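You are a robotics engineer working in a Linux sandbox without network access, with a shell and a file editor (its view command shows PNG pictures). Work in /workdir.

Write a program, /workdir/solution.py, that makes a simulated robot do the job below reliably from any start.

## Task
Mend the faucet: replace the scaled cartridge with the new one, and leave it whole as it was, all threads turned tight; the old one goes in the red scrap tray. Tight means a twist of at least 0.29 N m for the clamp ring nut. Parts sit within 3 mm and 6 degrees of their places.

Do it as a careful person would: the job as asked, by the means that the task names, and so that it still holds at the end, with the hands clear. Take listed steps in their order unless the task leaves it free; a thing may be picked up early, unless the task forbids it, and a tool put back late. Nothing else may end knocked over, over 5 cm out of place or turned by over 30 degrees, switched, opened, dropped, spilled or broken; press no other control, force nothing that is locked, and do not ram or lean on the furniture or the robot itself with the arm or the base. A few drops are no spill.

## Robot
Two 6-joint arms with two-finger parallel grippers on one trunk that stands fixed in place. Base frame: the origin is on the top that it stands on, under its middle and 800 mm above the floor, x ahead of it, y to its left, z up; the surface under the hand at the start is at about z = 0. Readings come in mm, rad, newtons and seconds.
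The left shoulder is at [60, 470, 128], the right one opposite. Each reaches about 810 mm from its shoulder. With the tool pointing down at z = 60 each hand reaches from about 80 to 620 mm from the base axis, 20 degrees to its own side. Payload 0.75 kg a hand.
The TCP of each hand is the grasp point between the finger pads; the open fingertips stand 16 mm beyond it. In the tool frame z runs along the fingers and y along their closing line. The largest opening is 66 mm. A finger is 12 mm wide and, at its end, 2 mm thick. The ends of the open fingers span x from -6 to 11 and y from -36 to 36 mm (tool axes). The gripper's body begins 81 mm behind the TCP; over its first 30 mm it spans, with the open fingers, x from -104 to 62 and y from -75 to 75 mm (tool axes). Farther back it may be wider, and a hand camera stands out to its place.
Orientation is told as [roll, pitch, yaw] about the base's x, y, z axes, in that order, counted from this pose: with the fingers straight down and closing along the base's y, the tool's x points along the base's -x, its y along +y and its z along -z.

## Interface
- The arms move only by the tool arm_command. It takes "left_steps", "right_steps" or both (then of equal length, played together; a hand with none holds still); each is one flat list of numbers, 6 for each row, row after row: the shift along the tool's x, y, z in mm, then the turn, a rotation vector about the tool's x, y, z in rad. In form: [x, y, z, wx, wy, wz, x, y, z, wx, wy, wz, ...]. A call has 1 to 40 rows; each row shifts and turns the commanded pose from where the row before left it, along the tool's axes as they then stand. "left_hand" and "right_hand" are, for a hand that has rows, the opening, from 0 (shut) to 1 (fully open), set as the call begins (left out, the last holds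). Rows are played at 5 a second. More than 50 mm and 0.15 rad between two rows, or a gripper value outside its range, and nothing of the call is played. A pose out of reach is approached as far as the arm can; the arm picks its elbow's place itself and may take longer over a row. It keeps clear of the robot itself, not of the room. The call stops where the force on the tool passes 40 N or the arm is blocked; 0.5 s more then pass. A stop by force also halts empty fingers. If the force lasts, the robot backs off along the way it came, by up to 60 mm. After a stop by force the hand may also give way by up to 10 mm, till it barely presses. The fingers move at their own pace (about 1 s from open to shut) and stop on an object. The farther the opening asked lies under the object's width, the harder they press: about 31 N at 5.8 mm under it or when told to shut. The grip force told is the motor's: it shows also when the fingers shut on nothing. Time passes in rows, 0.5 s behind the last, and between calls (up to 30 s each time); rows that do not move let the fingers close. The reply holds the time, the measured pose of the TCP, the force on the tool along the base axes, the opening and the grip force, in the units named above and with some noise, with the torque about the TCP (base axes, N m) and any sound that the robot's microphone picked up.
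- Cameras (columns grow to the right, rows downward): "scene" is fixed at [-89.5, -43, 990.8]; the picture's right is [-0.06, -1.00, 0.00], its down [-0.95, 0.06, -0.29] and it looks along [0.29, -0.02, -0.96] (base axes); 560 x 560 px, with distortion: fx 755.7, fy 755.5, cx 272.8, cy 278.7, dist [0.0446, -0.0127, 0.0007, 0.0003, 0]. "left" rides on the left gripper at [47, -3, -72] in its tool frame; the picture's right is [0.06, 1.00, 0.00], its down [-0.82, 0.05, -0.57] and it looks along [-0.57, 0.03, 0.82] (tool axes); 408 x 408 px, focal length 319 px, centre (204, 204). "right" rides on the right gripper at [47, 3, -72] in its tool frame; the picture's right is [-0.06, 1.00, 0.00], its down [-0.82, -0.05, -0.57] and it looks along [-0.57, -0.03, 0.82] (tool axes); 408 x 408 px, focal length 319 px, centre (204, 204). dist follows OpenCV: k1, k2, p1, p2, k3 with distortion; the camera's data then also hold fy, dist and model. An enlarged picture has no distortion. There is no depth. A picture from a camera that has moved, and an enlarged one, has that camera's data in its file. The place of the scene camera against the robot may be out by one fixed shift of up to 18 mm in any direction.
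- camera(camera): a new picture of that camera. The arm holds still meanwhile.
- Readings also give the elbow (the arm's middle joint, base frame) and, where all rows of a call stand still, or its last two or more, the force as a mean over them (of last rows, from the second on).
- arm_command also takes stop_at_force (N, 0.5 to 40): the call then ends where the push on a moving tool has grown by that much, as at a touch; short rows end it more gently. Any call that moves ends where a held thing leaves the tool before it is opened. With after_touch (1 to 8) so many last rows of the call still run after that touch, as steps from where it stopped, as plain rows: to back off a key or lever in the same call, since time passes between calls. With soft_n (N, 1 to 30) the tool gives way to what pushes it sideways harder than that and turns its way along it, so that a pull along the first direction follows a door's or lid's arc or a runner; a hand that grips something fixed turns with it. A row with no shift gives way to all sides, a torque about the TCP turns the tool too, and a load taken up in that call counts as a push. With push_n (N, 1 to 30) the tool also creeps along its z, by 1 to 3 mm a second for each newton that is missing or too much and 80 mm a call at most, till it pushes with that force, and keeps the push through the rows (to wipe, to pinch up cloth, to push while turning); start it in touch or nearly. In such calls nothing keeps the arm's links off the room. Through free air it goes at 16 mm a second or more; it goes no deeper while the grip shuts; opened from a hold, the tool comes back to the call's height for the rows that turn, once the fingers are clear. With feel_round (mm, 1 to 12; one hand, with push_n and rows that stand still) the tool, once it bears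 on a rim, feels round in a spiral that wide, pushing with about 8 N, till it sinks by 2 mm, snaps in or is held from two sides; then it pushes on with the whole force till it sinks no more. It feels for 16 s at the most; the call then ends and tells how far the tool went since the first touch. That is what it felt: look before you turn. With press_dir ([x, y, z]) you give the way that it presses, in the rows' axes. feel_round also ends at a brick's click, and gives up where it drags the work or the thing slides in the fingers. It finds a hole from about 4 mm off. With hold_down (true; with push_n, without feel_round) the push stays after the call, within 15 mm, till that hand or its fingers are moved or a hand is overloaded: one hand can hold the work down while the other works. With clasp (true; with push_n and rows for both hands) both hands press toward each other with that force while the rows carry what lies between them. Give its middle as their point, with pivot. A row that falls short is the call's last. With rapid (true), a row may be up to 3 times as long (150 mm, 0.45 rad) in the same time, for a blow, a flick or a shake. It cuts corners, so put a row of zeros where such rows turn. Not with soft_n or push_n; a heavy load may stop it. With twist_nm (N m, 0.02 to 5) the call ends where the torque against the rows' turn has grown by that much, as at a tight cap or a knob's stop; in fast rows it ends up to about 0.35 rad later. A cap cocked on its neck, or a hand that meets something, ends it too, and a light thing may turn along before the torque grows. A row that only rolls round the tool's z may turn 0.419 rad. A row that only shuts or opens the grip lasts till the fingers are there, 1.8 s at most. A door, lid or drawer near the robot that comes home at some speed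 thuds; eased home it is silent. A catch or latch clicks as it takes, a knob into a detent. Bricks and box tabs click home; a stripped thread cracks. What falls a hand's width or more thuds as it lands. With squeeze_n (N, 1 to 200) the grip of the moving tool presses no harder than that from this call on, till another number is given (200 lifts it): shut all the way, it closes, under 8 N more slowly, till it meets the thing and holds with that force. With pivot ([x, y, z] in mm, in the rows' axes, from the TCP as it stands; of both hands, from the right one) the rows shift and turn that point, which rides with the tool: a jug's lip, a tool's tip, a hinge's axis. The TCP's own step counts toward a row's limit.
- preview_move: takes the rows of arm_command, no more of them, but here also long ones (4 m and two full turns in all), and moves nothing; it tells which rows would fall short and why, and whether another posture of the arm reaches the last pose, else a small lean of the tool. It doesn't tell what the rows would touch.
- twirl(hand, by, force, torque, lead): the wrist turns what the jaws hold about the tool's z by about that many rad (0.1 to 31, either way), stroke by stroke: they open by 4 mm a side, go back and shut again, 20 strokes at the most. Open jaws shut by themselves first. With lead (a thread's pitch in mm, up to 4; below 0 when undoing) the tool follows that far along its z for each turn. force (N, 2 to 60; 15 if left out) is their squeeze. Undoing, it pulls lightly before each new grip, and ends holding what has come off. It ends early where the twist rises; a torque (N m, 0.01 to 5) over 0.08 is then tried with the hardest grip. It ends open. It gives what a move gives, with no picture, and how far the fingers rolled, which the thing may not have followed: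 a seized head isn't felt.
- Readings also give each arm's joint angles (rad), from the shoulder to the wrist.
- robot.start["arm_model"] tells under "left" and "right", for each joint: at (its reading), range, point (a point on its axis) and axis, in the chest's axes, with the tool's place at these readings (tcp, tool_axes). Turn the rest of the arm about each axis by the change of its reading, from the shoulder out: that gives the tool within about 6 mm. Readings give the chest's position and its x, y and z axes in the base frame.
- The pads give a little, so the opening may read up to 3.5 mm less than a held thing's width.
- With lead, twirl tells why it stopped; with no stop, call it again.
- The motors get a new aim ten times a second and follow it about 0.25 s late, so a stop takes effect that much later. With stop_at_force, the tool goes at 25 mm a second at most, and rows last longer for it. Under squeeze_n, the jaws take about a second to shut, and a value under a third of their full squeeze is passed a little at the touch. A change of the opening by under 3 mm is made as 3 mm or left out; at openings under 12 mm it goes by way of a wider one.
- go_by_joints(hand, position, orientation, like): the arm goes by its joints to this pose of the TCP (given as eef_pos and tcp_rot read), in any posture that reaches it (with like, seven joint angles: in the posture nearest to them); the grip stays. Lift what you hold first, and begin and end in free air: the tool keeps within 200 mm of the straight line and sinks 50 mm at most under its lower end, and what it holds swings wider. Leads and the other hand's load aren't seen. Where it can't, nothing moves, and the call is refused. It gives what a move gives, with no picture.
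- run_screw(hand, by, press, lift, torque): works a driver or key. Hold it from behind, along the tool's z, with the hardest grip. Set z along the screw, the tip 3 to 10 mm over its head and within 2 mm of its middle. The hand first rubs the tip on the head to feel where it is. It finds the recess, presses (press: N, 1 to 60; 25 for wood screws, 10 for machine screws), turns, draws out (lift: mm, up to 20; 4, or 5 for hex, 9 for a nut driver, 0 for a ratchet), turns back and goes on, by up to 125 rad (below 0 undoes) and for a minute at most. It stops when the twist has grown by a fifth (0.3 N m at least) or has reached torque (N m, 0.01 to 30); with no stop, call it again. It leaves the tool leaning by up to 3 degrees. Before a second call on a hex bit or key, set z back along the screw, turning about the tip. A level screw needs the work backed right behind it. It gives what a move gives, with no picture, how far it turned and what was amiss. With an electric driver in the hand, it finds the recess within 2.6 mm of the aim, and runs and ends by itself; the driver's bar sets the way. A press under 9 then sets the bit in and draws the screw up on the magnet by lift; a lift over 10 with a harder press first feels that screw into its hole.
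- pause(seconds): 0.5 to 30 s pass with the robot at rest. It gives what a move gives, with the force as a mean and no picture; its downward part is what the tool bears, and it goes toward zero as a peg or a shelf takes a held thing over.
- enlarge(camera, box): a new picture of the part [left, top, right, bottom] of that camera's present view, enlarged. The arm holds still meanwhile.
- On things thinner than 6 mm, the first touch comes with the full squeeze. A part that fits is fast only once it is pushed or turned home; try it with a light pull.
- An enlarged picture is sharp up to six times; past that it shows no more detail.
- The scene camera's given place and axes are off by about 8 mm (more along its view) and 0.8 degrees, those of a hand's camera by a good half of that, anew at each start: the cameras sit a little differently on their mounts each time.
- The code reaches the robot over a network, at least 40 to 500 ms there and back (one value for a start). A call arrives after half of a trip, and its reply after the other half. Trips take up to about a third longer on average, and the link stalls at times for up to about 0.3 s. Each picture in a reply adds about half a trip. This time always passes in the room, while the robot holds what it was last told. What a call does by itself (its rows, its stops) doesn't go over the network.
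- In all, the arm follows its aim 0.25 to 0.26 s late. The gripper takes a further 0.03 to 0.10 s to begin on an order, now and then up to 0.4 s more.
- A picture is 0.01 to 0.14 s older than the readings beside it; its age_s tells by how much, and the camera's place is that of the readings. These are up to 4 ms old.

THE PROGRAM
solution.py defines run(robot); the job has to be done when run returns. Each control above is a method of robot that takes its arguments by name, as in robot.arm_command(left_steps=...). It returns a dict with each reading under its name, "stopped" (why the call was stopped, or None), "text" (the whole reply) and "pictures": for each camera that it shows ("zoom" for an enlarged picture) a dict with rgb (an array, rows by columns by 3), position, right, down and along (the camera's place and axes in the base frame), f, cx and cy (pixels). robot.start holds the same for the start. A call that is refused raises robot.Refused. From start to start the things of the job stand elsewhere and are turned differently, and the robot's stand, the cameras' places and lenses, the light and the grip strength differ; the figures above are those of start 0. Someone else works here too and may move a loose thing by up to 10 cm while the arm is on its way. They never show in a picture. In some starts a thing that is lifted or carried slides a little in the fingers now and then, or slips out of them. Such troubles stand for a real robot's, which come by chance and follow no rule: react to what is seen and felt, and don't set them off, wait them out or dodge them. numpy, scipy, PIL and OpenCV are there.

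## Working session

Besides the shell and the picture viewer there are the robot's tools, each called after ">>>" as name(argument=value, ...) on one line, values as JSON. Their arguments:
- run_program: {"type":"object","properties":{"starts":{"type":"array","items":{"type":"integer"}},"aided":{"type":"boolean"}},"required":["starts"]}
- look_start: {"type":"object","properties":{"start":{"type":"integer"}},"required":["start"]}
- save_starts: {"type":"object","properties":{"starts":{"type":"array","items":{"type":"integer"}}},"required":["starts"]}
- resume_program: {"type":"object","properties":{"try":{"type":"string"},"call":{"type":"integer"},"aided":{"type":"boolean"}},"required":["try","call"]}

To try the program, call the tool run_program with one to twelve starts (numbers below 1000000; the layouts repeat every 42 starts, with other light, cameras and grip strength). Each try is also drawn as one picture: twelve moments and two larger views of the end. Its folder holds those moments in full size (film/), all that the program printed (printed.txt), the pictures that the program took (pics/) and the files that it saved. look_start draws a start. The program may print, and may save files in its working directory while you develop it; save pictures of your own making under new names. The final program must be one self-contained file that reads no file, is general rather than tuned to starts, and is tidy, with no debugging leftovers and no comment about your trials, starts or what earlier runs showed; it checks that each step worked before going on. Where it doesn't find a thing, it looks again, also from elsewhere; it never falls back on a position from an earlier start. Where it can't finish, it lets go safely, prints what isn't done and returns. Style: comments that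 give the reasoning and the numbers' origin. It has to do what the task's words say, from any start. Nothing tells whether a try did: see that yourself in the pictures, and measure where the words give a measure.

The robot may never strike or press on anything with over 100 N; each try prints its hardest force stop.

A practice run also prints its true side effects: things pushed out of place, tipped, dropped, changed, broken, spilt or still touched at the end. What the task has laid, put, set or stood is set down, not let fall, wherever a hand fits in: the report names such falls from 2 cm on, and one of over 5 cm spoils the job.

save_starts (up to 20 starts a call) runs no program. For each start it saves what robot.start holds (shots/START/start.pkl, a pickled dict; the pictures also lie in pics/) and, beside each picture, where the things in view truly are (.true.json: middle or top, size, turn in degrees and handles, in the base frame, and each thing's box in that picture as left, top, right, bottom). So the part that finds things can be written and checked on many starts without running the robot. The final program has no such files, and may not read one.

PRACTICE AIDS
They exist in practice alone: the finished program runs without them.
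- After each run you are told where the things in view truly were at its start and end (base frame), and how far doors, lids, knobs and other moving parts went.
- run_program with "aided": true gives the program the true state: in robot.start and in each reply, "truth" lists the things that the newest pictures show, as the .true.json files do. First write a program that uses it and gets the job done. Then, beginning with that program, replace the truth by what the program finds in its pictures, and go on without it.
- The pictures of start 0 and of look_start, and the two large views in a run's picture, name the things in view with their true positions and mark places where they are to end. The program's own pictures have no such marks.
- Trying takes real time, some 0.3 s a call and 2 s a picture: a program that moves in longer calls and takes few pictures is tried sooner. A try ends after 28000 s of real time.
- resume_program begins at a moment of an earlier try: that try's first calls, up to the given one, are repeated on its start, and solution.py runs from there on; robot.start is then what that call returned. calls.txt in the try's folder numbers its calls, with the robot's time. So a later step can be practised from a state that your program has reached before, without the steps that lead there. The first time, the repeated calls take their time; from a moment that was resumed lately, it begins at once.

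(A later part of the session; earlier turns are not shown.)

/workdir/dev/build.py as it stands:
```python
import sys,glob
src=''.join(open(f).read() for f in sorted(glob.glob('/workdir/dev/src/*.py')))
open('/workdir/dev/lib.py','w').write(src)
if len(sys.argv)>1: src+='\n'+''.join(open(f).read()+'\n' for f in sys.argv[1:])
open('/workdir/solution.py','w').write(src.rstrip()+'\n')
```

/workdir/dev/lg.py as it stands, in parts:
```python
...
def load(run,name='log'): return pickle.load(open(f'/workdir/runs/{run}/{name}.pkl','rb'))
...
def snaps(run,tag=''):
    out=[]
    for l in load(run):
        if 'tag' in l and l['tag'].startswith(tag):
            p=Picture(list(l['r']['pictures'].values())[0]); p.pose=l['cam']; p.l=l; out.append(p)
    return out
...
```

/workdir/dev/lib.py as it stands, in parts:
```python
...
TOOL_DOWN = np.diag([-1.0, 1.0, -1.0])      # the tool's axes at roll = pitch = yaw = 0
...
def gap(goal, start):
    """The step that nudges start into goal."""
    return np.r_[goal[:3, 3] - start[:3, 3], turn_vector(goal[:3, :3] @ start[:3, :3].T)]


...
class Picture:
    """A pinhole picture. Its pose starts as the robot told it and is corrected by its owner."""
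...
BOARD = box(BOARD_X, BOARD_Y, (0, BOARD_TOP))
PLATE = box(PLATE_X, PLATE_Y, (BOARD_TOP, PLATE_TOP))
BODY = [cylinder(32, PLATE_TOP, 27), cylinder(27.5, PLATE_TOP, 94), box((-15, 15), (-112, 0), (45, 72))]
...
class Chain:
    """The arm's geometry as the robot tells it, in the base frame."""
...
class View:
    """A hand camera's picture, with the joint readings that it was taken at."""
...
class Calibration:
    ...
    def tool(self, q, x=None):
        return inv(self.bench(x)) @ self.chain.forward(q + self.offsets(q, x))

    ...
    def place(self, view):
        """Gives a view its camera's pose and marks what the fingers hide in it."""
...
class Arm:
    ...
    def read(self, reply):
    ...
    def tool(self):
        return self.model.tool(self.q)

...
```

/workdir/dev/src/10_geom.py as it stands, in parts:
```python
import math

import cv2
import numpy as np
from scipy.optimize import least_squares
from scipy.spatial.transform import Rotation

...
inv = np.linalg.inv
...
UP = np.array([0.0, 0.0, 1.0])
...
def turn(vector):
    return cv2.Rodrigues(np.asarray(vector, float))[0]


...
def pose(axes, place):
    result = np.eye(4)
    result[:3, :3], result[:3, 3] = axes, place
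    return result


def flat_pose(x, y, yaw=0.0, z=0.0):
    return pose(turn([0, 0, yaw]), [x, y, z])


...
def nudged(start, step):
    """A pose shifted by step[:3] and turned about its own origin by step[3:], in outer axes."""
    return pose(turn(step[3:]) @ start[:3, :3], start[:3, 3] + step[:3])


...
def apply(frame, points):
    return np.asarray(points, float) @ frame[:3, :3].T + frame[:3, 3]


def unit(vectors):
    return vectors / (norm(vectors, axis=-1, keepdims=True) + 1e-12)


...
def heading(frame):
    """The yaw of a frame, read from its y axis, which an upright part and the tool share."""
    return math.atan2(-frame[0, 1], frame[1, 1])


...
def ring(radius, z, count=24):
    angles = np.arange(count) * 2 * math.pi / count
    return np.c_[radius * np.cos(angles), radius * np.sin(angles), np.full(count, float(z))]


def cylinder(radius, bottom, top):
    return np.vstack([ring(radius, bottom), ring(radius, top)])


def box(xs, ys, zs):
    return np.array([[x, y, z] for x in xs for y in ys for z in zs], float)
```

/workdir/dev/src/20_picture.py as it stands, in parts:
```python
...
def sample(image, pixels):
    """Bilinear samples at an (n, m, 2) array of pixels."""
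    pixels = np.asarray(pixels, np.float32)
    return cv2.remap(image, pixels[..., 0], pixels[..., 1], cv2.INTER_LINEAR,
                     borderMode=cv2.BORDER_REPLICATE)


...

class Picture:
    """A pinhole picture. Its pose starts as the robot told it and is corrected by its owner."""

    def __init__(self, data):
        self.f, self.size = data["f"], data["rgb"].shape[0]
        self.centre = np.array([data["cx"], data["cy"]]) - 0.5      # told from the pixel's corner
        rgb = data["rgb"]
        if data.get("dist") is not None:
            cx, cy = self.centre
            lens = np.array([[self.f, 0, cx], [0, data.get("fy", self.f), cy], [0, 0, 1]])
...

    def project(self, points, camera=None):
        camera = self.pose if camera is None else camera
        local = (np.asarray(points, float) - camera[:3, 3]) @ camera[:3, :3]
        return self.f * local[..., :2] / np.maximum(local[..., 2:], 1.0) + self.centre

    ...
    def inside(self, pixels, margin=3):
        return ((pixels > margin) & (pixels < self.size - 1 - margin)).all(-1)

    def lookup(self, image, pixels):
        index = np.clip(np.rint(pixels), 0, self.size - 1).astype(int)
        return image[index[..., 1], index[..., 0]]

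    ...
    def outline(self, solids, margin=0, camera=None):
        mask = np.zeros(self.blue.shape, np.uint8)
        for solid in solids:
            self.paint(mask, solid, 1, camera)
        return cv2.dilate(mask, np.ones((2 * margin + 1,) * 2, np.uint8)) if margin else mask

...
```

View /workdir/dev/a.png

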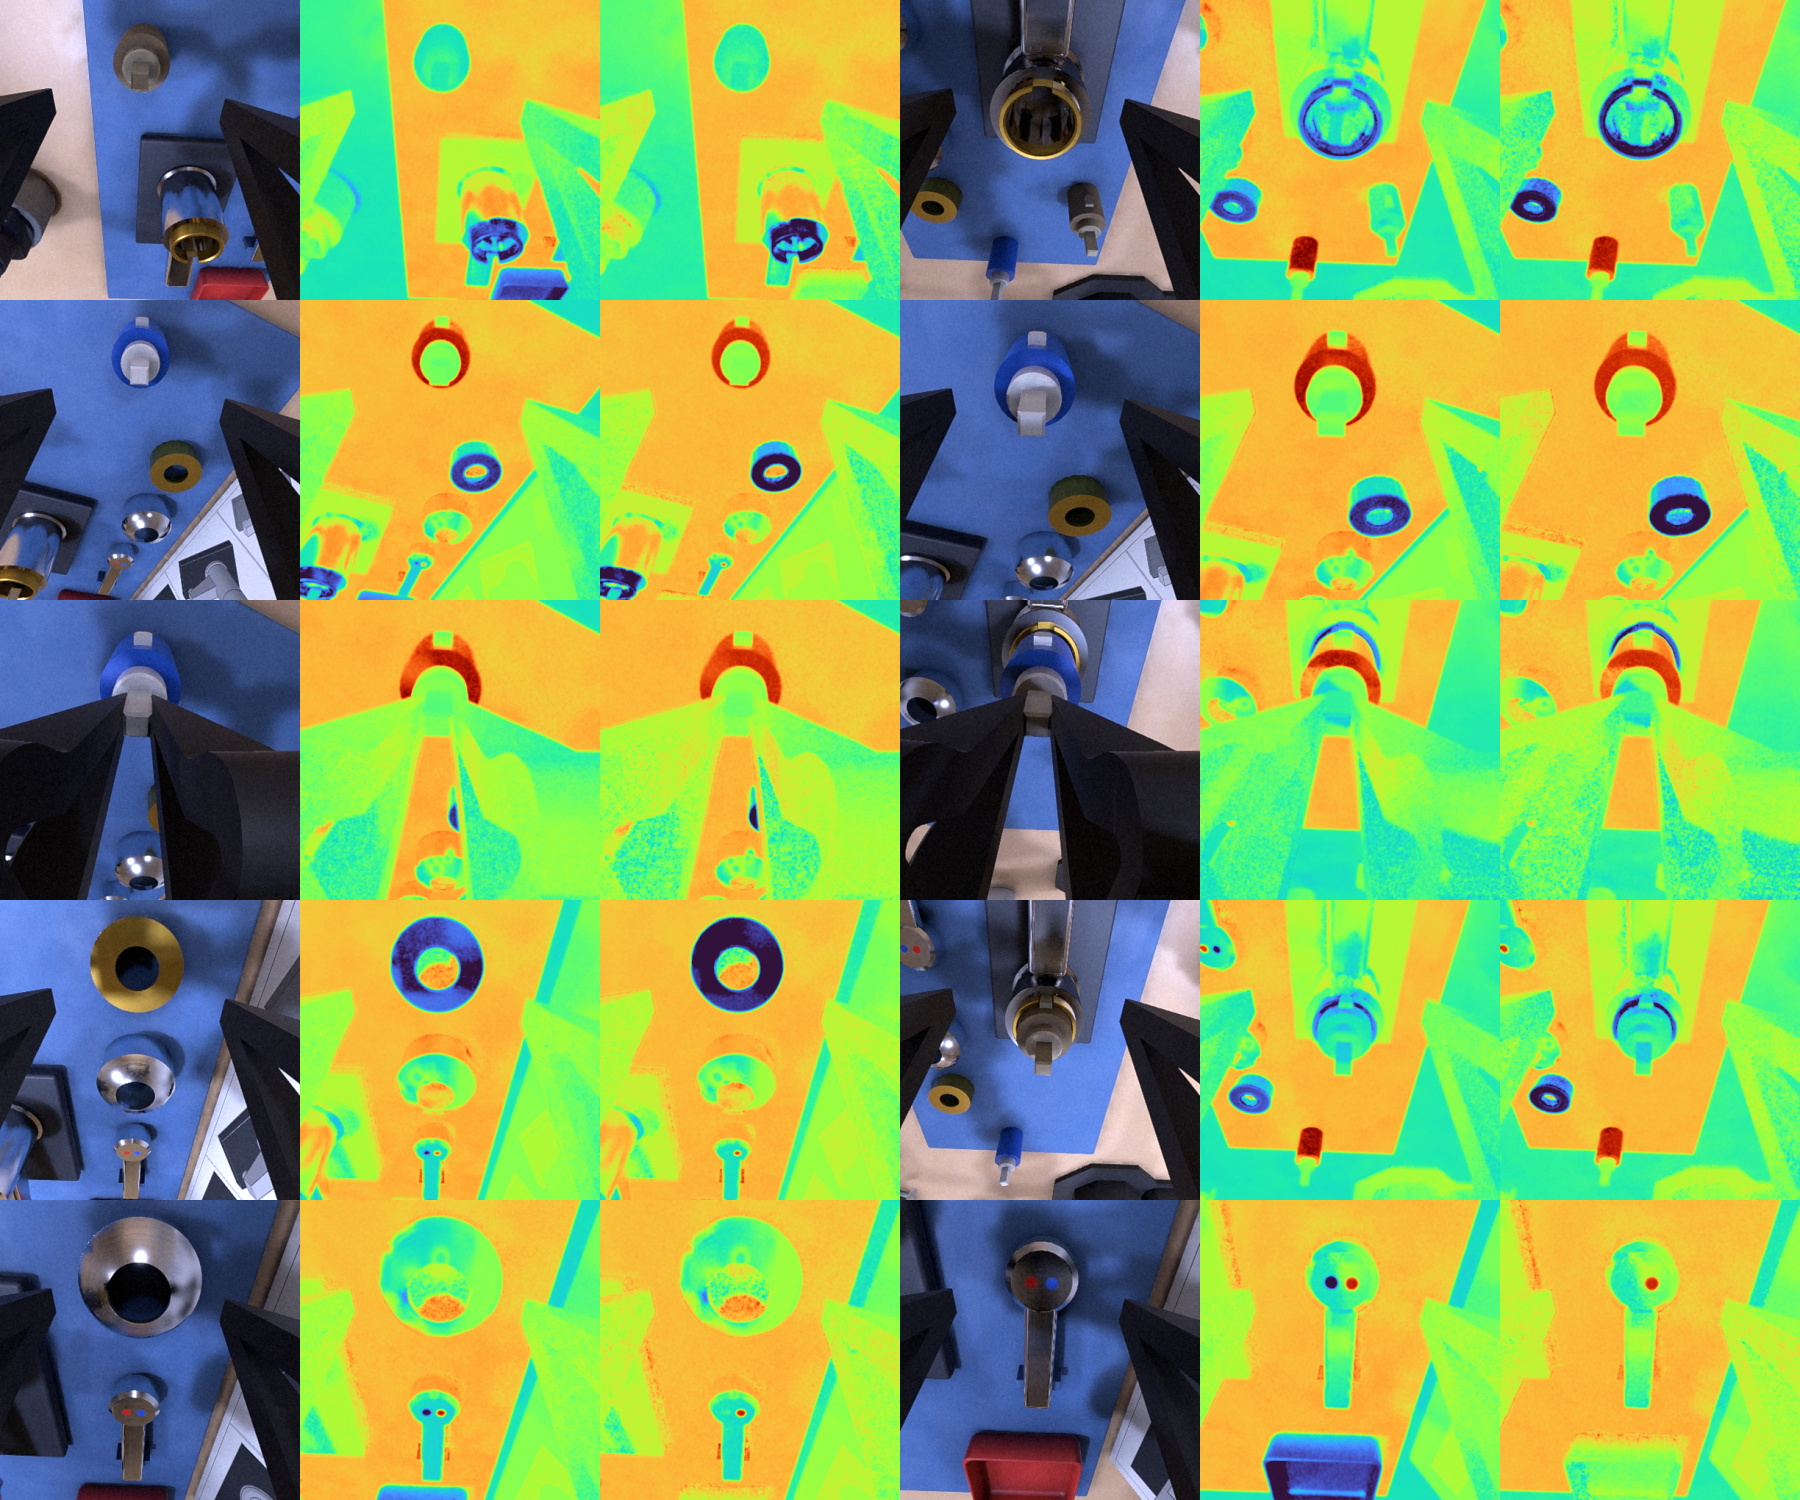

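```bash
cd /workdir/dev; cat > x.py <<'EOF'
from lg import *
import json
rows=[]
for s in list(range(44))+[84]:
    S=pickle.load(open(f'../shots/{s}/start.pkl','rb'))
    for cam in ('scene','left','right'):
        p=Picture(S['pictures'][cam]); T={t['name']:t for t in json.load(open(f'../shots/{s}/pics/000_{cam}.true.json'))['things']}
        m=(np.abs(p.blue-p.board_blue)<0.12)&(p.light>25)
        if m.sum()<3000: continue
        bd=np.median(p.deep[m]); bb=np.median(p.blue[m]); r=[s,bb,bd,np.median(p.light[m]),np.std(p.deep[m])]+[np.nan]*4
        if 'new cartridge' in T:
            l,t,rr,b=np.maximum(T['new cartridge']['box'],0); d=p.deep[t:b,l:rr].ravel(); bl=p.blue[t:b,l:rr].ravel(); k=d>bd+0.15
            if k.sum()>100: r[5:7]=np.median(bl[k])-bb,np.median(d[k])-bd
        k=(p.warm>0.7)
        if 'red scrap tray' in T and k.sum()>1000: r[7:9]=np.median(p.blue[k])-bb,np.median(p.deep[k])-bd
        rows.append(r)
rows=np.array(rows); print(len(rows))
for i,n in enumerate('s bblue bdeep light sd cblue cdeep tblue tdeep'.split()): print(n,np.nanpercentile(rows[:,i],[0,5,25,50,75,95,100]))
for s in range(42):
    T={}
    for cam in ('scene','left','right'): T.update({t['name']:t for t in json.load(open(f'../shots/{s}/pics/000_{cam}.true.json'))['things']})
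    if 'new cartridge' in T and 'dome cover' in T: f=T['dome cover']['centre']; c=T['new cartridge']['centre']; print(s,(int(f[0]),int(f[1])),(int(c[0]-f[0]),int(c[1]-f[1]),int(c[2])),end='; ')
EOF
python3 x.py
```

```text
Traceback (most recent call last):
  File "/workdir/dev/x.py", line 12, in <module>
    l,t,rr,b=np.maximum(T['new cartridge']['box'],0); d=p.deep[t:b,l:rr].ravel(); bl=p.blue[t:b,l:rr].ravel(); k=d>bd+0.15
                        ~~~~~~~~~~~~~~~~~~^^^^^^^
KeyError: 'box'
```

```bash
cd /workdir/dev; sed -i "s/if 'new cartridge' in T:/if 'box' in T.get('new cartridge',{}):/" x.py; python3 x.py
```

```text
132
s [ 0.    2.   10.75 22.   33.   42.   84.  ]
bblue [0.67 0.75 0.81 0.85 0.87 0.92 1.02]
bdeep [0.17 0.45 0.48 0.5  0.52 0.53 0.57]
light [ 41.6   79.68  89.76  95.22 101.34 111.08 121.39]
sd [0.01 0.01 0.01 0.01 0.02 0.03 0.22]
cblue [0.21 0.36 0.48 0.58 0.74 0.88 0.93]
cdeep [0.2  0.25 0.3  0.34 0.38 0.43 0.44]
tblue [-1.91 -1.83 -1.73 -1.65 -1.6  -1.47 -1.44]
tdeep [-0.42 -0.4  -0.38 -0.35 -0.34 -0.32 -0.28]
0 (200, 0) (-156, 85, 17); 1 (200, 50) (-46, 237, 46); 2 (200, 50) (38, 232, 46); 3 (200, 50) (78, 173, 46); 4 (200, 0) (-63, 108, 46); 5 (250, 0) (-20, 191, 46); 6 (250, 0) (-26, 230, 46); 7 (250, 0) (14, 160, 46); 8 (200, 50) (-21, 118, 46); 9 (250, 50) (-91, 161, 46); 10 (200, 50) (49, 94, 46); 11 (250, 100) (90, 66, 46); 12 (200, 50) (25, 207, 46); 13 (200, 50) (-7, 120, 46); 14 (200, 50) (92, 81, 46); 15 (250, 100) (-86, 232, 46); 16 (250, 0) (-41, 204, 46); 17 (250, 100) (-24, 99, 46); 18 (200, 50) (41, 147, 46); 19 (200, 50) (-72, 242, 46); 20 (250, 50) (-69, 233, 46); 21 (200, 50) (86, -17, 46); 22 (200, 50) (-29, 205, 46); 23 (200, 0) (73, 184, 46); 24 (200, 50) (-81, 141, 46); 25 (200, 0) (-45, 200, 46); 26 (250, 100) (90, 19,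 46); 27 (250, 50) (27, 137, 46); 28 (200, 0) (-140, 51, 18); 29 (250, 50) (-156, 28, 17); 30 (250, -50) (13, 95, 46); 31 (250, 100) (15, 120, 46); 32 (200, 50) (-74, 206, 46); 33 (200, -50) (-144, 105, 16); 34 (250, -50) (3, 194, 46); 35 (200, 0) (88, 38, 46); 36 (250, 50) (29, 201, 46); 37 (200, 50) (-31, 117, 46); 38 (250, 100) (4, 240, 46); 39 (200, 50) (-64, 113, 46); 40 (250, -50) (7, 122, 46); 41 (250, 0) (51, 211, 46); 
```

```bash
cd /workdir/dev; python3 - <<'EOF'
p='src/20_picture.py'; s=open(p).read()
s=s.replace('''class Picture:
''','''def ramp(values, low, high):
    return np.clip((values - low) / (high - low), 0, 1)


# What a surface looks like. ANY is for chrome that mirrors the board, OTHER for unknown ground.
ANY, PLAIN, COBALT, BRASS, RED, BOARD_BLUE, OTHER = range(7)


class Picture:
''')
s=s.replace('''    def project(self, points''','''    @functools.cached_property
    def colours(self):
        """How well each pixel fits each colour. Against the board's log(blue / green), the new
        cartridge lies 0.2 to 0.45 higher, grey and brown things 0.3 to 0.7 lower, brass over 1."""
        board = (np.abs(self.blue - self.board_blue) < 0.12) & (self.light > 25)
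        level = np.clip(np.median(self.deep[board]), 0.42, 0.6) if board.sum() > 2000 else 0.5
        cobalt, pale = ramp(self.deep - level, 0.08, 0.24), ramp(level - self.deep, 0.12, 0.32)
        brass = ramp(level - self.deep, 0.8, 1.05)
        red = ramp(self.warm, 0.45, 0.7) * (1 - brass)
        plain = pale * (1 - brass - red)
        board = 1 - cobalt - pale
        return np.stack([0 * pale, plain, cobalt, brass, red, board, plain + board], -1).astype(np.float32)

    def project(self, points''')
open(p,'w').write(s)
p='src/10_geom.py'; s=open(p).read()
s=s.replace("import math\n","import functools\nimport math\n").replace("from scipy.optimize import least_squares\n","from scipy.optimize import minimize\nfrom scipy.spatial import ConvexHull\n")
open(p,'w').write(s)
EOF
cat > src/35_things.py <<'EOF'


# ---------------------------------------------------------------------------------------------
# The things of the job, and how they are found
# ---------------------------------------------------------------------------------------------

class Thing:
    """A rigid thing. Its frame is at the middle of its foot, z up its axis, lever or lug to -y.

    skin lists (convex points, colour, side): a patch with a side, given as a point and a normal,
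    is drawn over the core when that side faces the eye, else under it. solids is its bulk."""

    def __init__(self, name, skin, solids, mark, postures=(np.eye(4),), rounded=False):
        self.name, self.skin, self.solids, self.mark = name, skin, solids, mark
        self.postures, self.rounded = postures, rounded
        self.points = np.vstack([patch[0] for patch in skin])
        self.ends = np.cumsum([0] + [len(patch[0]) for patch in skin])
        self.bulk = np.vstack(solids)
        self.middle = (self.bulk.min(0) + self.bulk.max(0)) / 2 * [0, 1, 1]
        self.planes = [np.unique(ConvexHull(solid).equations.round(4), axis=0) for solid in solids]
        self.pose = None

    def covers(self):
        return [apply(self.pose, solid) for solid in self.solids]

    def distance(self, points):
        """From each point to the thing; a little short near its corners."""
        local = (points - self.pose[:3, 3]) @ self.pose[:3, :3]
        return np.min([(local @ planes[:, :3].T + planes[:, 3]).max(-1) for planes in self.planes], 0)

    def draw(self, canvas, pixels, eye):
        facing = [0 if side is None else np.sign((eye - side[0]) @ side[1]) for _, _, side in self.skin]
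        for i in sorted(range(len(facing)), key=lambda i: (facing[i], facing[i] * i or i)):
            corners = pixels[self.ends[i]:self.ends[i + 1]]
            corners = corners - 0.45 * unit(corners - corners.mean(0))      # the fill takes in its border
            cv2.fillConvexPoly(canvas, cv2.convexHull(np.rint(corners * 16).astype(np.int32)),
                               self.skin[i][1], cv2.LINE_8, 4)


def top(z):
    return UP * z, UP


def underside(z):
    return UP * z, -UP


def tipped(angle, lift, axis=(1, 0, 0)):
    """A posture at rest: turned from upright by the angle, with its origin that high."""
    return pose(turn(np.multiply(axis, angle)), UP * lift)


def make_cartridge(name, colour):
    body, collar = cylinder(17.4, 0, 44), cylinder(10, 44, 54)
    stem, lug = box((-4.5, 4.5), (-4.5, 4.5), (54, 74)), box((-4, 4), (-20.4, -17), (24, 32))
    skin = [(body, colour, None), (lug, PLAIN, (np.array([0, -14.0, 0]), np.array([0, -1.0, 0]))),
            (collar, PLAIN, top(44)), (stem, PLAIN, top(54))]
    return Thing(name, skin, [np.vstack([body, lug]), collar, stem], colour, (np.eye(4), tipped(math.pi / 2, 17.5)))


def make_nut():
    wall = cylinder(24.3, 0, 22)
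    skin = [(wall, PLAIN, None), (ring(24, 22, 36), BRASS, top(22)), (ring(11.5, 22), ANY, top(22))]
    return Thing("clamp ring nut", skin, [wall], BRASS, rounded=True)


def make_dome():
    wall, cap = cylinder(27.5, 0, 24), np.vstack([ring(27.5, 24, 36), ring(17, 36)])
    skin = [(wall, ANY, None), (cap, PLAIN, top(24)), (ring(13.5, 36), ANY, top(36))]
    return Thing("dome cover", skin, [np.vstack([wall, cap])], PLAIN, rounded=True)


def make_handle():
    hub, crown = cylinder(18, 0, 19), np.vstack([ring(18, 19), ring(15, 22)])
    lever = np.vstack([box((-8, 8), [-15], (11, 18)), box((-7, 7), [-85], (20, 27))])
    skin = [(hub, ANY, None), (lever, ANY, None), (lever[1::2], PLAIN, top(22)), (crown, PLAIN, top(19)),
            (ring(3, 22, 12) - [5, 0, 0], RED, top(22)), (ring(3, 22, 12) + [5, 0, 0], COBALT, top(22))]
    return Thing("handle", skin, [np.vstack([hub, crown]), lever], RED, (np.eye(4), tipped(0.29, 5.1)))


class Match:
    """Scores drawings of a thing against one picture, in a window around where it may be.

    A drawn pixel gains where the picture has its colour and not that of the ground behind."""

    WINDOW = 150

    def __init__(self, thing, picture, ground, where):
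        self.thing, self.picture = thing, picture
        pixels = picture.project(apply(where, thing.points))
        low, high = np.clip([pixels.min(0), pixels.max(0)], -40, picture.size + 40)
        span = 1.5 * (high - low).max() + 8
        self.corner, self.scale = (low + high - span) / 2, self.WINDOW / span
        grid = self.corner + np.stack(np.meshgrid(*[np.arange(self.WINDOW)] * 2), -1) / self.scale
        seen = picture.inside(grid, 1) & (picture.lookup(picture.hidden, grid) == 0)
        behind = picture.lookup(ground, grid)
        fits = np.stack([sample(picture.colours[..., c], grid) for c in range(OTHER + 1)], -1)
        self.telling = np.repeat(seen[..., None], OTHER + 1, -1)
        self.telling[..., ANY] = False
        self.gains = (fits - np.take_along_axis(fits, behind[..., None], -1)) * self.telling
        self.telling[..., PLAIN] &= behind == BOARD_BLUE
        self.index = np.arange(self.WINDOW ** 2) * (OTHER + 1)

    def labels(self, where):
        canvas = np.zeros((self.WINDOW,) * 2, np.uint8)
        pixels = (self.picture.project(apply(where, self.thing.points)) - self.corner) * self.scale
        self.thing.draw(canvas, np.clip(pixels, -2000, 2000), (self.picture.pose[:3, 3] - where[:3, 3]) @ where[:3, :3])
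        return canvas

    def gain(self, where):
        """In pixels of the picture."""
        return self.gains.take(self.index + self.labels(where).ravel()).sum() / self.scale ** 2

    def possible(self, where):
        """The gain of a perfect match, counting what has the thing's colours just outside it."""
        labels = self.labels(where)
        drawn = np.zeros_like(labels)
        pixels = (self.picture.project(apply(where, self.thing.points)) - self.corner) * self.scale
        for start, end in zip(self.thing.ends, self.thing.ends[1:]):
            cv2.fillConvexPoly(drawn, cv2.convexHull(np.clip(pixels[start:end], -2000, 2000).astype(np.int32)), 1)
        around = cv2.dilate(drawn, np.ones((21, 21), np.uint8)) > cv2.dilate(drawn, np.ones((5, 5), np.uint8))
        stray = np.maximum(self.gains[..., self.thing.mark], 0)[around].sum()
        return (self.telling.take(self.index + labels.ravel()).sum() + stray) / self.scale ** 2


def fit_pose(thing, sights, start, freedoms, stiffness=0.0, patience=60):
    """Moves a thing along its freedoms (rows of nudges about its middle) till its drawing fits.

    sights lists (picture, ground). Returns the pose and the quality of the match, from 0 to 1."""
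    freedoms, to_middle = np.asarray(freedoms, float), pose(np.eye(3), thing.middle)
    where, amounts = start, np.zeros(len(freedoms))

    def moved(amounts):
        return nudged(start @ to_middle, amounts @ freedoms) @ inv(to_middle)

    for size in (1.0, 0.4):
        matches = [Match(thing, picture, ground, where) for picture, ground in sights]
        full = sum(match.possible(where) for match in matches) + 50

        def cost(amounts):
            there = moved(amounts)
            return stiffness * amounts @ amounts - sum(match.gain(there) for match in matches) / full

        corners = amounts + size * np.vstack([np.eye(len(amounts)), -np.ones(len(amounts)) / 2])
        amounts = minimize(cost, amounts, method="Nelder-Mead", options={
            "initial_simplex": corners, "xatol": 0.02, "fatol": 1e-3, "maxfev": patience * len(amounts)}).x
        where = moved(amounts)
    return where, sum(match.gain(where) for match in matches) / (sum(match.possible(where) for match in matches) + 50)


def ground_of(picture, covers):
    """The colour that each pixel would have without the thing that is looked for."""
    bare = picture.outline([BOARD]) > picture.outline(covers, 2)
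    return np.where(cv2.erode(bare.astype(np.uint8), np.ones((5, 5), np.uint8)), BOARD_BLUE, OTHER).astype(np.uint8)
EOF
python3 build.py; cat > fnd.py <<'EOF'
from lg import *
import time
A=load('010_start2','c0')[1][0]['left']
def S(run):
    out=snaps(run)
    for p in out:
        if p.f>330: continue
        v=View(p,p.l['q'],p.l['opening'],[]); A.model.place(v)
    return {f"{p.l['n']}{p.l['tag']}":p for p in out}
P={}
for r in ('010','012','014','016','017','020','021','023'): P.update(S(r+'_start2'))
def show(th,p,T,size=300):
    pix=p.project(apply(T,th.points)); lo,hi=pix.min(0),pix.max(0); span=1.3*(hi-lo).max(); c=(lo+hi-span)/2; sc=size/span
    g=c+np.stack(np.meshgrid(*[np.arange(size)]*2),-1)/sc
    im=sample(p.rgb,g); im=np.clip(im*110/max(40,im.mean()),0,255).astype(np.uint8)[...,::-1].copy()
    for a,b in zip(th.ends,th.ends[1:]): cv2.polylines(im,[cv2.convexHull(np.rint((pix[a:b]-c)*sc*16).astype(np.int32))],True,(0,255,0),1,cv2.LINE_AA,4)
    return im
XY=[[4,0,0,0,0,0],[0,4,0,0,0,0]]; YAW=[[0,0,0,0,0,.2]]; ALL=XY+[[0,0,4,0,0,0],[0,0,0,.06,0,0],[0,0,0,0,.06,0]]
new,old,nut,dome,handle=make_cartridge('new',COBALT),make_cartridge('old',PLAIN),make_nut(),make_dome(),make_handle()
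CASES=[(new,(38.5,230.6,199*math.pi/180,9),['290new','291newzoom','296open','298grip','285bore','242old']),
 (old,(-51,128.5,0,9),['279oldpark','285bore','365on']),
 (nut,(109,141,0,9),['235nutpark','333nut','340open','290new','296open','285bore']),
 (dome,(111,61,0,9),['108domepark','444dome','235nutpark','113nut','290new','340open']),
 (handle,(110,-30,0,9),['53above','489handle','108domepark','113nut','235nutpark','494grip'])]
if __name__=='__main__':
    ims=[]
    for th,(x,y,yaw,z),names in CASES:
        for n in names:
            p=P[n]; t=time.time(); T,q=fit_pose(th,[(p,ground_of(p,[PLATE]+BODY))],flat_pose(x+2,y-2,yaw+.1,z),XY+([] if th.rounded else YAW))
            print(th.name,n,T[:2,3],f'{heading(T)*57.3:.1f} q {q:.2f} t {time.time()-t:.2f}'); ims.append(show(th,p,T))
    grid(ims,6)
EOF
python3 fnd.py
```

```text
new 290new [ 37.8  231.43] -163.3 q 0.75 t 0.07
new 291newzoom [ 37.9  231.43] -159.0 q 0.88 t 0.07
new 296open [ 37.19 231.54] -160.9 q 0.78 t 0.07
new 298grip [ 40.05 232.76] -160.3 q 0.78 t 0.05
new 285bore [ 38.86 233.31] -162.2 q 0.66 t 0.04
new 242old [ 38.79 232.93] -149.5 q 0.64 t 0.04
old 279oldpark [-52.01 127.74] 16.8 q 0.98 t 0.04
old 285bore [-51.93 130.83] 17.4 q 0.89 t 0.03
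old 365on [-52.53 131.26] 18.0 q 0.93 t 0.04
clamp ring nut 235nutpark [107.89 142.23] 5.7 q 0.93 t 0.03
clamp ring nut 333nut [108.87 141.98] 5.7 q 0.93 t 0.03
clamp ring nut 340open [108.21 142.1 ] 5.7 q 0.89 t 0.03
clamp ring nut 290new [107.91 141.49] 5.7 q 0.89 t 0.02
clamp ring nut 296open [107.98 140.47] 5.7 q 0.89 t 0.02
clamp ring nut 285bore [108.89 140.67] 5.7 q 0.72 t 0.02
dome cover 108domepark [110.81  62.66] 5.7 q 0.91 t 0.03
dome cover 444dome [111.57  62.12] 5.7 q 0.90 t 0.03
dome cover 235nutpark [110.07  60.99] 5.7 q 0.79 t 0.02
dome cover 113nut [112.24  60.87] 5.7 q 0.92 t 0.03
dome cover 290new [110.98  58.36] 5.7 q 0.74 t 0.02
dome cover 340open [109.63  58.5 ] 5.7 q 0.73 t 0.02
handle 53above [109.82 -28.65] -0.0 q 0.84 t 0.05
handle 489handle [110.39 -28.48] -0.1 q 0.82 t 0.04
handle 108domepark [109.23 -28.88] 0.3 q 0.88 t 0.04
handle 113nut [108.91 -30.94] 1.3 q 0.89 t 0.03
handle 235nutpark [108.93 -29.97] 0.1 q 0.89 t 0.04
handle 494grip [110.05 -28.62] -0.1 q 0.91 t 0.04
```

View /workdir/dev/a.png

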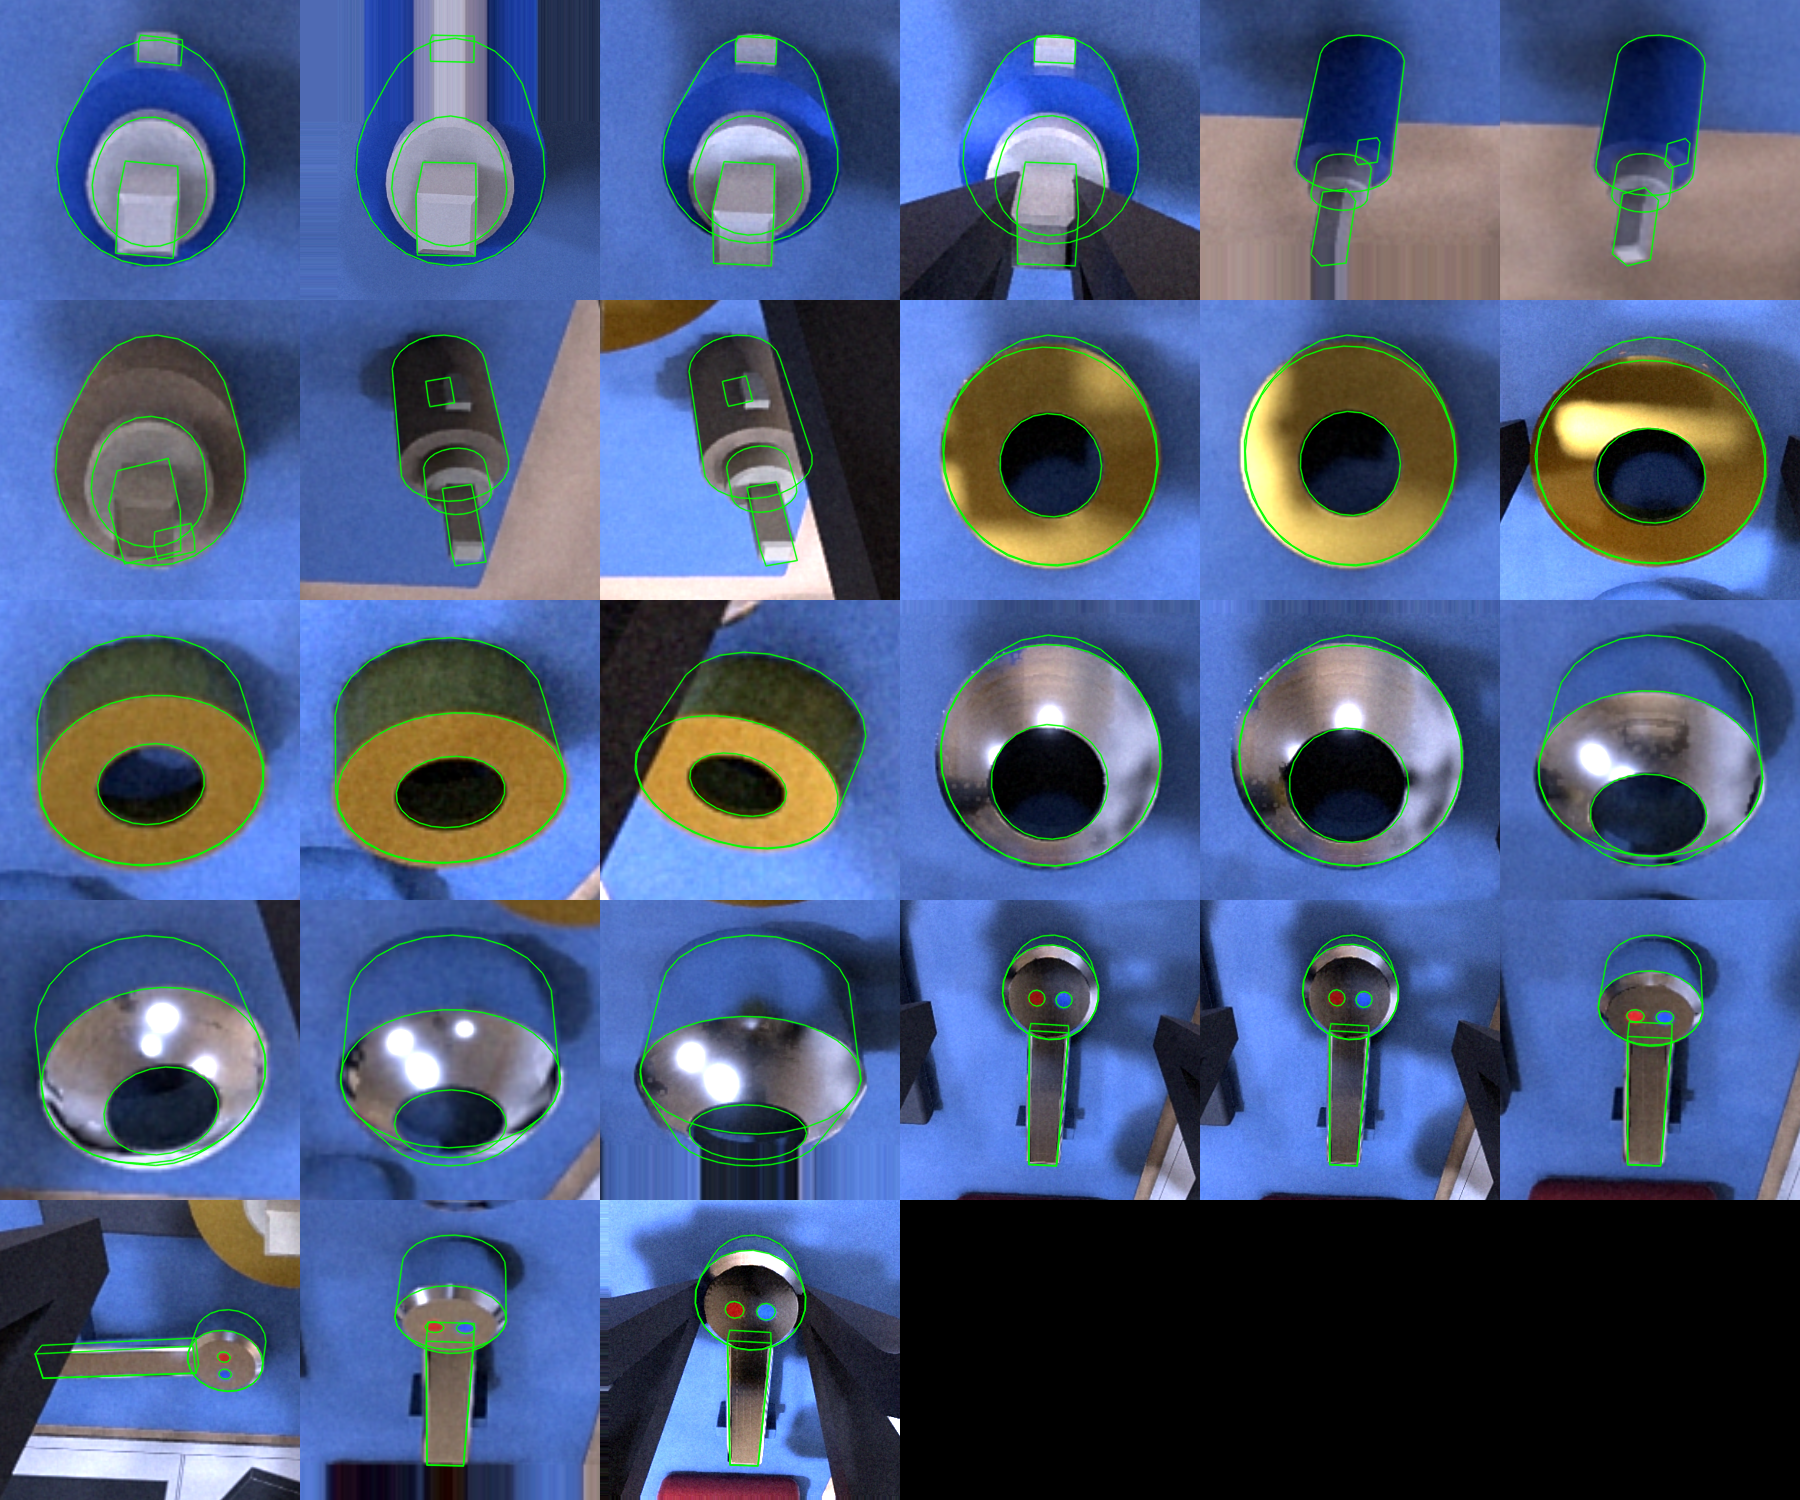

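```bash
cd /workdir/dev; cat > x.py <<'EOF'
from fnd import *
def tune(make,x0,steps,case):
    th,(x,y,yaw,z),names=case
    T0=flat_pose(x,y,yaw,z); pics=[P[n] for n in names]
    Ms=[Match(make(*x0),p,ground_of(p,[PLATE]+BODY),T0) for p in pics]; W=[m.possible(T0) for m in Ms]
    def cost(v):
        t=make(*(x0+v[3:]*steps)); T=flat_pose(x+v[0],y+v[1],yaw+v[2]*.05,z)
        for m in Ms: m.thing=t
        return -np.mean([m.gain(T)/w for m,w in zip(Ms,W)])+1e-4*v@v
    v=np.zeros(3+len(x0))
    for k in range(3): r=minimize(cost,v,method='Nelder-Mead',options=dict(initial_simplex=v+np.vstack([np.eye(len(v)),-np.ones(len(v))/3]),maxfev=700)); v=r.x
    print(th.name,v[:3],x0+v[3:]*steps,r.fun)
def cart(r,h,cr,ch,s,lw,lr,l0,l1):
    body, collar = cylinder(r, 0, h), cylinder(cr, h, ch)
    stem, lug = box((-s, s), (-s, s), (ch, 74)), box((-lw, lw), (-lr, -17), (l0, l1))
    skin = [(body, COBALT, None), (lug, PLAIN, (np.array([0, -14.0, 0]), np.array([0, -1.0, 0]))),(collar, PLAIN, top(44)), (stem, PLAIN, top(54))]
    return Thing('c', skin, [body], COBALT)
tune(cart,np.array([17.4,44,11,54,4.5,4,20.4,24,32]),np.array([.3,1,.3,1,.3,.3,.3,1,1]),CASES[0])
def mnut(R,r,h,H):
    wall = cylinder(R, 0, H); return Thing('n',[(wall, PLAIN, None), (ring(r, H, 36), BRASS, top(22)), (ring(h, H), PLAIN, top(22))],[wall],BRASS)
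tune(mnut,np.array([24.3,24.2,11.6,22]),np.array([.3,.3,.3,.5]),CASES[2])
def mdome(R,h,r,hole):
    wall, cap = cylinder(R, 0, h), np.vstack([ring(R, h, 36), ring(r, 36)])
    return Thing('d',[(wall, ANY, None), (cap, PLAIN, top(24)), (ring(hole, 36), ANY, top(36))],[wall],PLAIN)
tune(mdome,np.array([27.5,24,17,13.5]),np.array([.3,1,1,.3]),CASES[3])
print()
for th,names,h in [(nut,['227held','342grip','353over','365on','376spun'],20),(dome,['95lifted','451grip','458over','481on'],21),(handle,['30grip','38up','494grip','500over','516on'],20),(new,['298grip','306over','311over','326in'],73),(old,['250grip','270held'],73)]:
    for n in names:
        p=P[n]; tool=p.l['tool']; G=pose(TOOL_DOWN@turn([0,0,math.pi/2 if th in(handle,old) else -math.pi/2]),[3,0,h])
        R=tool[:3,:3]; F=[np.r_[R[:,0]*3,0,0,0],np.r_[R[:,1]*1,0,0,0],np.r_[R[:,2]*3,0,0,0],np.r_[0,0,0,R[:,1]*.05]]+([np.r_[0,0,0,R[:,2]*.05]] if not th.rounded else [])
        T,q=fit_pose(th,[(p,ground_of(p,[PLATE]+BODY))],tool@G,F,0.002)
        g=gap(inv(tool)@T,G); print(th.name,n,(inv(tool)@T@np.r_[0,0,h,1])[:3],g[3:]*57.3,f'q {q:.2f}','foot',T[:3,3])
EOF
python3 x.py
```

```text
new [-0.41  0.94 -0.16] [17.4  44.58 11.15 53.87  4.31  4.2  21.01 24.64 32.86] -0.7496618146694852
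clamp ring nut [-0.92  0.54  1.33] [24.1  24.88 11.44 21.72] -0.7352138720609338
dome cover [-0.36  0.65  2.35] [27.52 25.94 15.12 12.83] -0.810728952753277

clamp ring nut 227held [ 4.05 -0.24  4.11] [ 0.   -3.83 -0.  ] q 0.90 foot [ -0.85  -4.06 161.72]
clamp ring nut 342grip [ 4.75  0.2  -2.69] [-0.   -1.28 -0.  ] q 0.90 foot [109.46 141.98  10.23]
clamp ring nut 353over [ 4.72  0.07 -2.43] [-0.   -2.47  0.  ] q 0.93 foot [ -0.03  -1.02 141.17]
clamp ring nut 365on [ 5.04  0.05 -3.47] [-0.   -1.34  0.  ] q 0.84 foot [-0.31 -0.61 92.98]
clamp ring nut 376spun [ 4.35 -0.46 -2.4 ] [-0.   -1.04  0.  ] q 0.42 foot [-0.1   0.01 90.46]
dome cover 95lifted [ 4.25  0.21 -2.21] [ 0.   -6.39  0.  ] q 0.94 foot [ -0.1   -2.28 155.62]
dome cover 451grip [ 5.05  0.29 -0.95] [-0.    2.79  0.  ] q 0.81 foot [112.06  63.79   9.89]
dome cover 458over [ 4.51  0.08 -1.95] [ 0.  -4.9 -0. ] q 0.96 foot [  0.17  -0.07 146.17]
dome cover 481on [ 4.6  -0.06 -6.13] [ 0.  -0.6 -0. ] q 0.78 foot [ 0.27 -0.06 87.17]
handle 30grip [ 2.    0.13 -3.85] [0.   0.64 1.34] q 0.85 foot [ -0.15   0.31 121.91]
handle 38up [ 1.79  0.03 -4.19] [ 0.   -0.21 -0.34] q 0.81 foot [ -0.53   0.04 169.28]
handle 494grip [5.26 0.   1.46] [-0.    0.39  0.36] q 0.92 foot [110.36 -28.68   8.26]
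handle 500over [ 4.71 -0.15  1.29] [-0.   -0.91  0.1 ] q 0.86 foot [ -0.26   0.76 138.86]
handle 516on [ 1.31  0.27 -4.57] [-0.   -1.8   1.08] q 0.85 foot [  0.37  -2.82 118.56]
new 298grip [ 6.23  0.09 -3.04] [-0.   -1.22 -0.2 ] q 0.78 foot [ 40.29 232.89  12.26]
new 306over [ 7.58  0.21 -2.47] [ 0.   -5.98 -0.72] q 0.39 foot [  0.29   3.25 101.06]
new 311over [ 7.03  0.19 -2.32] [-0.   -5.14 -0.76] q 0.38 foot [-1.15  2.68 99.05]
new 326in [8.74 0.72 1.08] [ 0.   -8.8   3.12] q 0.31 foot [ 0.34  5.79 59.05]
old 250grip [ 2.69  0.04 -0.01] [ 0.   -0.25  0.16] q 0.00 foot [ 0.77  1.05 60.09]
old 270held [1.48 0.03 0.33] [-0.   -0.44  0.3 ] q 0.00 foot [  0.91  -3.64 121.92]
```

```bash
cd /workdir/dev; python3 - <<'EOF'
p='src/35_things.py'; s=open(p).read()
s=s.replace("cylinder(17.4, 0, 44), cylinder(10, 44, 54)","cylinder(17.4, 0, 44.5), cylinder(11.1, 44.5, 54)")
s=s.replace("box((-4, 4), (-20.4, -17), (24, 32))","box((-4.2, 4.2), (-20.8, -17), (24.5, 33))")
s=s.replace("(ring(24, 22, 36), BRASS","(ring(24.7, 22, 36), BRASS")
s=s.replace("cylinder(27.5, 0, 24), np.vstack([ring(27.5, 24, 36), ring(17, 36)])","cylinder(27.5, 0, 25), np.vstack([ring(27.6, 25, 36), ring(15.5, 36)])").replace("(cap, PLAIN, top(24)), (ring(13.5, 36)","(cap, PLAIN, top(25)), (ring(13, 36)")
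open(p,'w').write(s)
s=open('x.py').read()
import re
s=re.sub(r'^tune\(.*\n','',s,flags=re.M); open('x.py','w').write(s)
EOF
python3 build.py; python3 x.py; grep -n "range" ../runs/025_start0/printed.txt | head -1; python3 -c "
from lg import *
S=pickle.load(open('../shots/0/start.pkl','rb')); c=Chain(S,'left'); print(c.limits,c.points,c.axes,c.home); c=Chain(S,'right'); print(c.limits,c.points,c.axes,c.home); print(S['text'][:1500] if 'text' in S else S.keys())
L=load('023_start2'); print([l['r']['text'] for l in L if l['n']==510][0]); print([list(l['r'].keys()) for l in L if l['n']==510][0])"
```

```text
clamp ring nut 227held [ 3.21 -0.08  5.13] [ 0.  -1.7 -0. ] q 0.88 foot [ -0.68  -4.17 160.66]
clamp ring nut 342grip [ 3.77  0.13 -1.07] [-0.  -0.8 -0. ] q 0.92 foot [109.4  141.16   8.6 ]
clamp ring nut 353over [ 3.66  0.05 -0.69] [-0.   -1.79  0.  ] q 0.92 foot [  0.04  -0.19 139.43]
clamp ring nut 365on [ 4.09 -0.13 -1.72] [-0.   -1.47  0.  ] q 0.81 foot [-0.05  0.36 91.22]
clamp ring nut 376spun [ 3.41 -0.6  -0.62] [0.   0.54 0.  ] q 0.41 foot [-0.4   0.28 88.69]
dome cover 95lifted [ 4.56  0.08 -2.41] [ 0.   -2.67  0.  ] q 0.91 foot [ -0.23  -0.62 155.72]
dome cover 451grip [ 4.94  0.54 -0.87] [-0.    2.77  0.  ] q 0.79 foot [112.31  63.68   9.81]
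dome cover 458over [ 4.67 -0.05 -1.86] [ 0.   -2.62 -0.  ] q 0.93 foot [  0.04   0.93 146.03]
dome cover 481on [ 0.19 -0.42 -2.23] [ 0.   -0.76 -0.  ] q 0.66 foot [-0.08 -4.57 83.32]
handle 30grip [ 2.    0.13 -3.85] [0.   0.64 1.34] q 0.85 foot [ -0.15   0.31 121.91]
handle 38up [ 1.79  0.03 -4.19] [ 0.   -0.21 -0.34] q 0.81 foot [ -0.53   0.04 169.28]
handle 494grip [5.26 0.   1.46] [-0.    0.39  0.36] q 0.92 foot [110.36 -28.68   8.26]
handle 500over [ 4.71 -0.15  1.29] [-0.   -0.91  0.1 ] q 0.86 foot [ -0.26   0.76 138.86]
handle 516on [ 1.31  0.27 -4.57] [-0.   -1.8   1.08] q 0.85 foot [  0.37  -2.82 118.56]
new 298grip [ 5.27 -0.04 -1.72] [-0.   -0.84 -0.07] q 0.80 foot [ 40.34 232.41  10.93]
new 306over [ 7.35  0.18 -2.99] [ 0.   -5.83  0.19] q 0.47 foot [  0.38   3.29 101.56]
new 311over [ 6.7   0.3  -3.07] [-0.   -4.95 -0.58] q 0.46 foot [-1.25  2.78 99.78]
new 326in [6.51 0.59 1.95] [ 0.   -6.91  1.31] q 0.36 foot [ 0.27  5.63 57.85]
old 250grip [ 2.63  0.03 -0.09] [ 0.   -0.19  0.05] q 0.00 foot [ 0.75  1.07 60.17]
old 270held [ 1.39  0.07 -0.24] [-0.   -0.48  0.06] q 0.00 foot [  0.96  -3.78 122.5 ]
[[-3.05  3.05]
 [-1.82  1.22]
 [ 0.03  3.11]
 [-3.05  3.05]
 [-1.83  2.2 ]
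 [-3.05  3.05]] [[ 59.9 470.   80.1]
 [ 59.9 470.  128.1]
 [160.1 340.2 386.3]
 [277.7 187.9 441. ]
 [336.5 111.8 468.3]
 [334.9 113.7 363.6]] [[ 0.    0.   -1.  ]
 [ 0.79  0.61  0.  ]
 [ 0.79  0.61  0.  ]
 [-0.59  0.76 -0.27]
 [ 0.79  0.61 -0.  ]
 [ 0.01 -0.02  1.  ]] [0.91 0.37 0.92 0.   1.87 0.91]
[[-3.05  3.05]
 [-1.82  1.22]
 [ 0.03  3.11]
 [-3.05  3.05]
 [-1.83  2.2 ]
 [-3.05  3.05]] [[  59.9 -470.    80.1]
 [  59.9 -470.   128.1]
 [  97.7 -426.3  428.5]
 [ 225.7 -278.7  471.3]
 [ 289.6 -204.9  492.8]
 [ 288.3 -206.1  388. ]] [[ 0.    0.    1.  ]
 [-0.76  0.65  0.  ]
 [-0.76  0.65  0.  ]
 [ 0.64  0.74  0.21]
 [-0.76  0.65  0.  ]
 [-0.01 -0.01 -1.  ]] [ 0.86 -0.01  1.36  0.    1.8   0.85]
clock: 0.0
left_eef_pos: [333.5, 115.2, 268.6]
left_tcp_rot: [0.018, 0.014, -0.007]
left_contact_force: [0.4, 0.6, -0.3]
left_moment: [-0.02, 0.0, -0.01]
left_width: 65.9
left_finger_force: 0.0
left_joint angles: [0.913, 0.37, 0.0, 0.923, 0.002, 1.871, 0.906]
left_elbow: [159.9, 339.8, 385.9]
right_eef_pos: [287.3, -207.2, 292.8]
right_tcp_rot: [-0.013, 0.012, 0.003]
right_contact_force: [0.4, 0.0, -0.2]
right_moment: [0.02, -0.01, -0.02]
right_width: 65.9
right_finger_force: 0.0
right_joint angles: [0.857, -0.005, 0.0, 1.361, 0.002, 1.805, 0.853]
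right_elbow: [98.0, -425.9, 428.1]
chest position: [-0.1, -0.0, 128.1]
chest axes: [[1.0, 0.0, 0.0], [0.0, 1.0, 0.0], [0.0, 0.0, 1.0]]
clock: 722.3
left_eef_pos: [199.3, 50.0, 144.4]
left_tcp_rot: [-0.055, -0.019, -1.558]
left_contact_force: [-1.4, -0.2, 20.3]
left_moment: [-0.17, -0.09, 0.16]
left_width: 35.0
left_finger_force: 33.2
left_joint angles: [1.225, 0.305, 0.0, 1.442, 0.058, 1.395, -0.346]
left_elbow: [110.1, 332.2, 396.0]
right_eef_pos: [249.6, -330.0, 296.5]
right_tcp_rot: [0.0, 0.014, 0.6]
right_contact_force: [-0.4, -0.1, 0.1]
right_moment: [0.01, -0.02, -0.01]
right_width: 66.0
right_finger_force: 0.1
right_joint angles: [0.635, -0.374, 0.0, 1.717, 0.002, 1.812, 0.033]
right_elbow: [17.2, -501.9, 428.9]
left joints allow a turn about the tool's z of: [2.618, -3.316]
chest position: [0.1, -0.0, 128.1]
chest axes: [[1.0, 0.0, 0.0001], [0.0, 1.0, 0.0], [-0.0001, 0.0, 1.0]]
heard: snap
['stopped', 'text', 'clock', 'left_eef_pos', 'left_tcp_rot', 'left_contact_force', 'left_moment', 'left_width', 'left_finger_force', 'left_joint angles', 'left_elbow', 'right_eef_pos', 'right_tcp_rot', 'right_contact_force', 'right_moment', 'right_width', 'right_finger_force', 'right_joint angles', 'right_elbow', "left joints allow a turn about the tool's z of", 'chest position', 'chest axes', 'heard', 'truth', 'pictures']
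```

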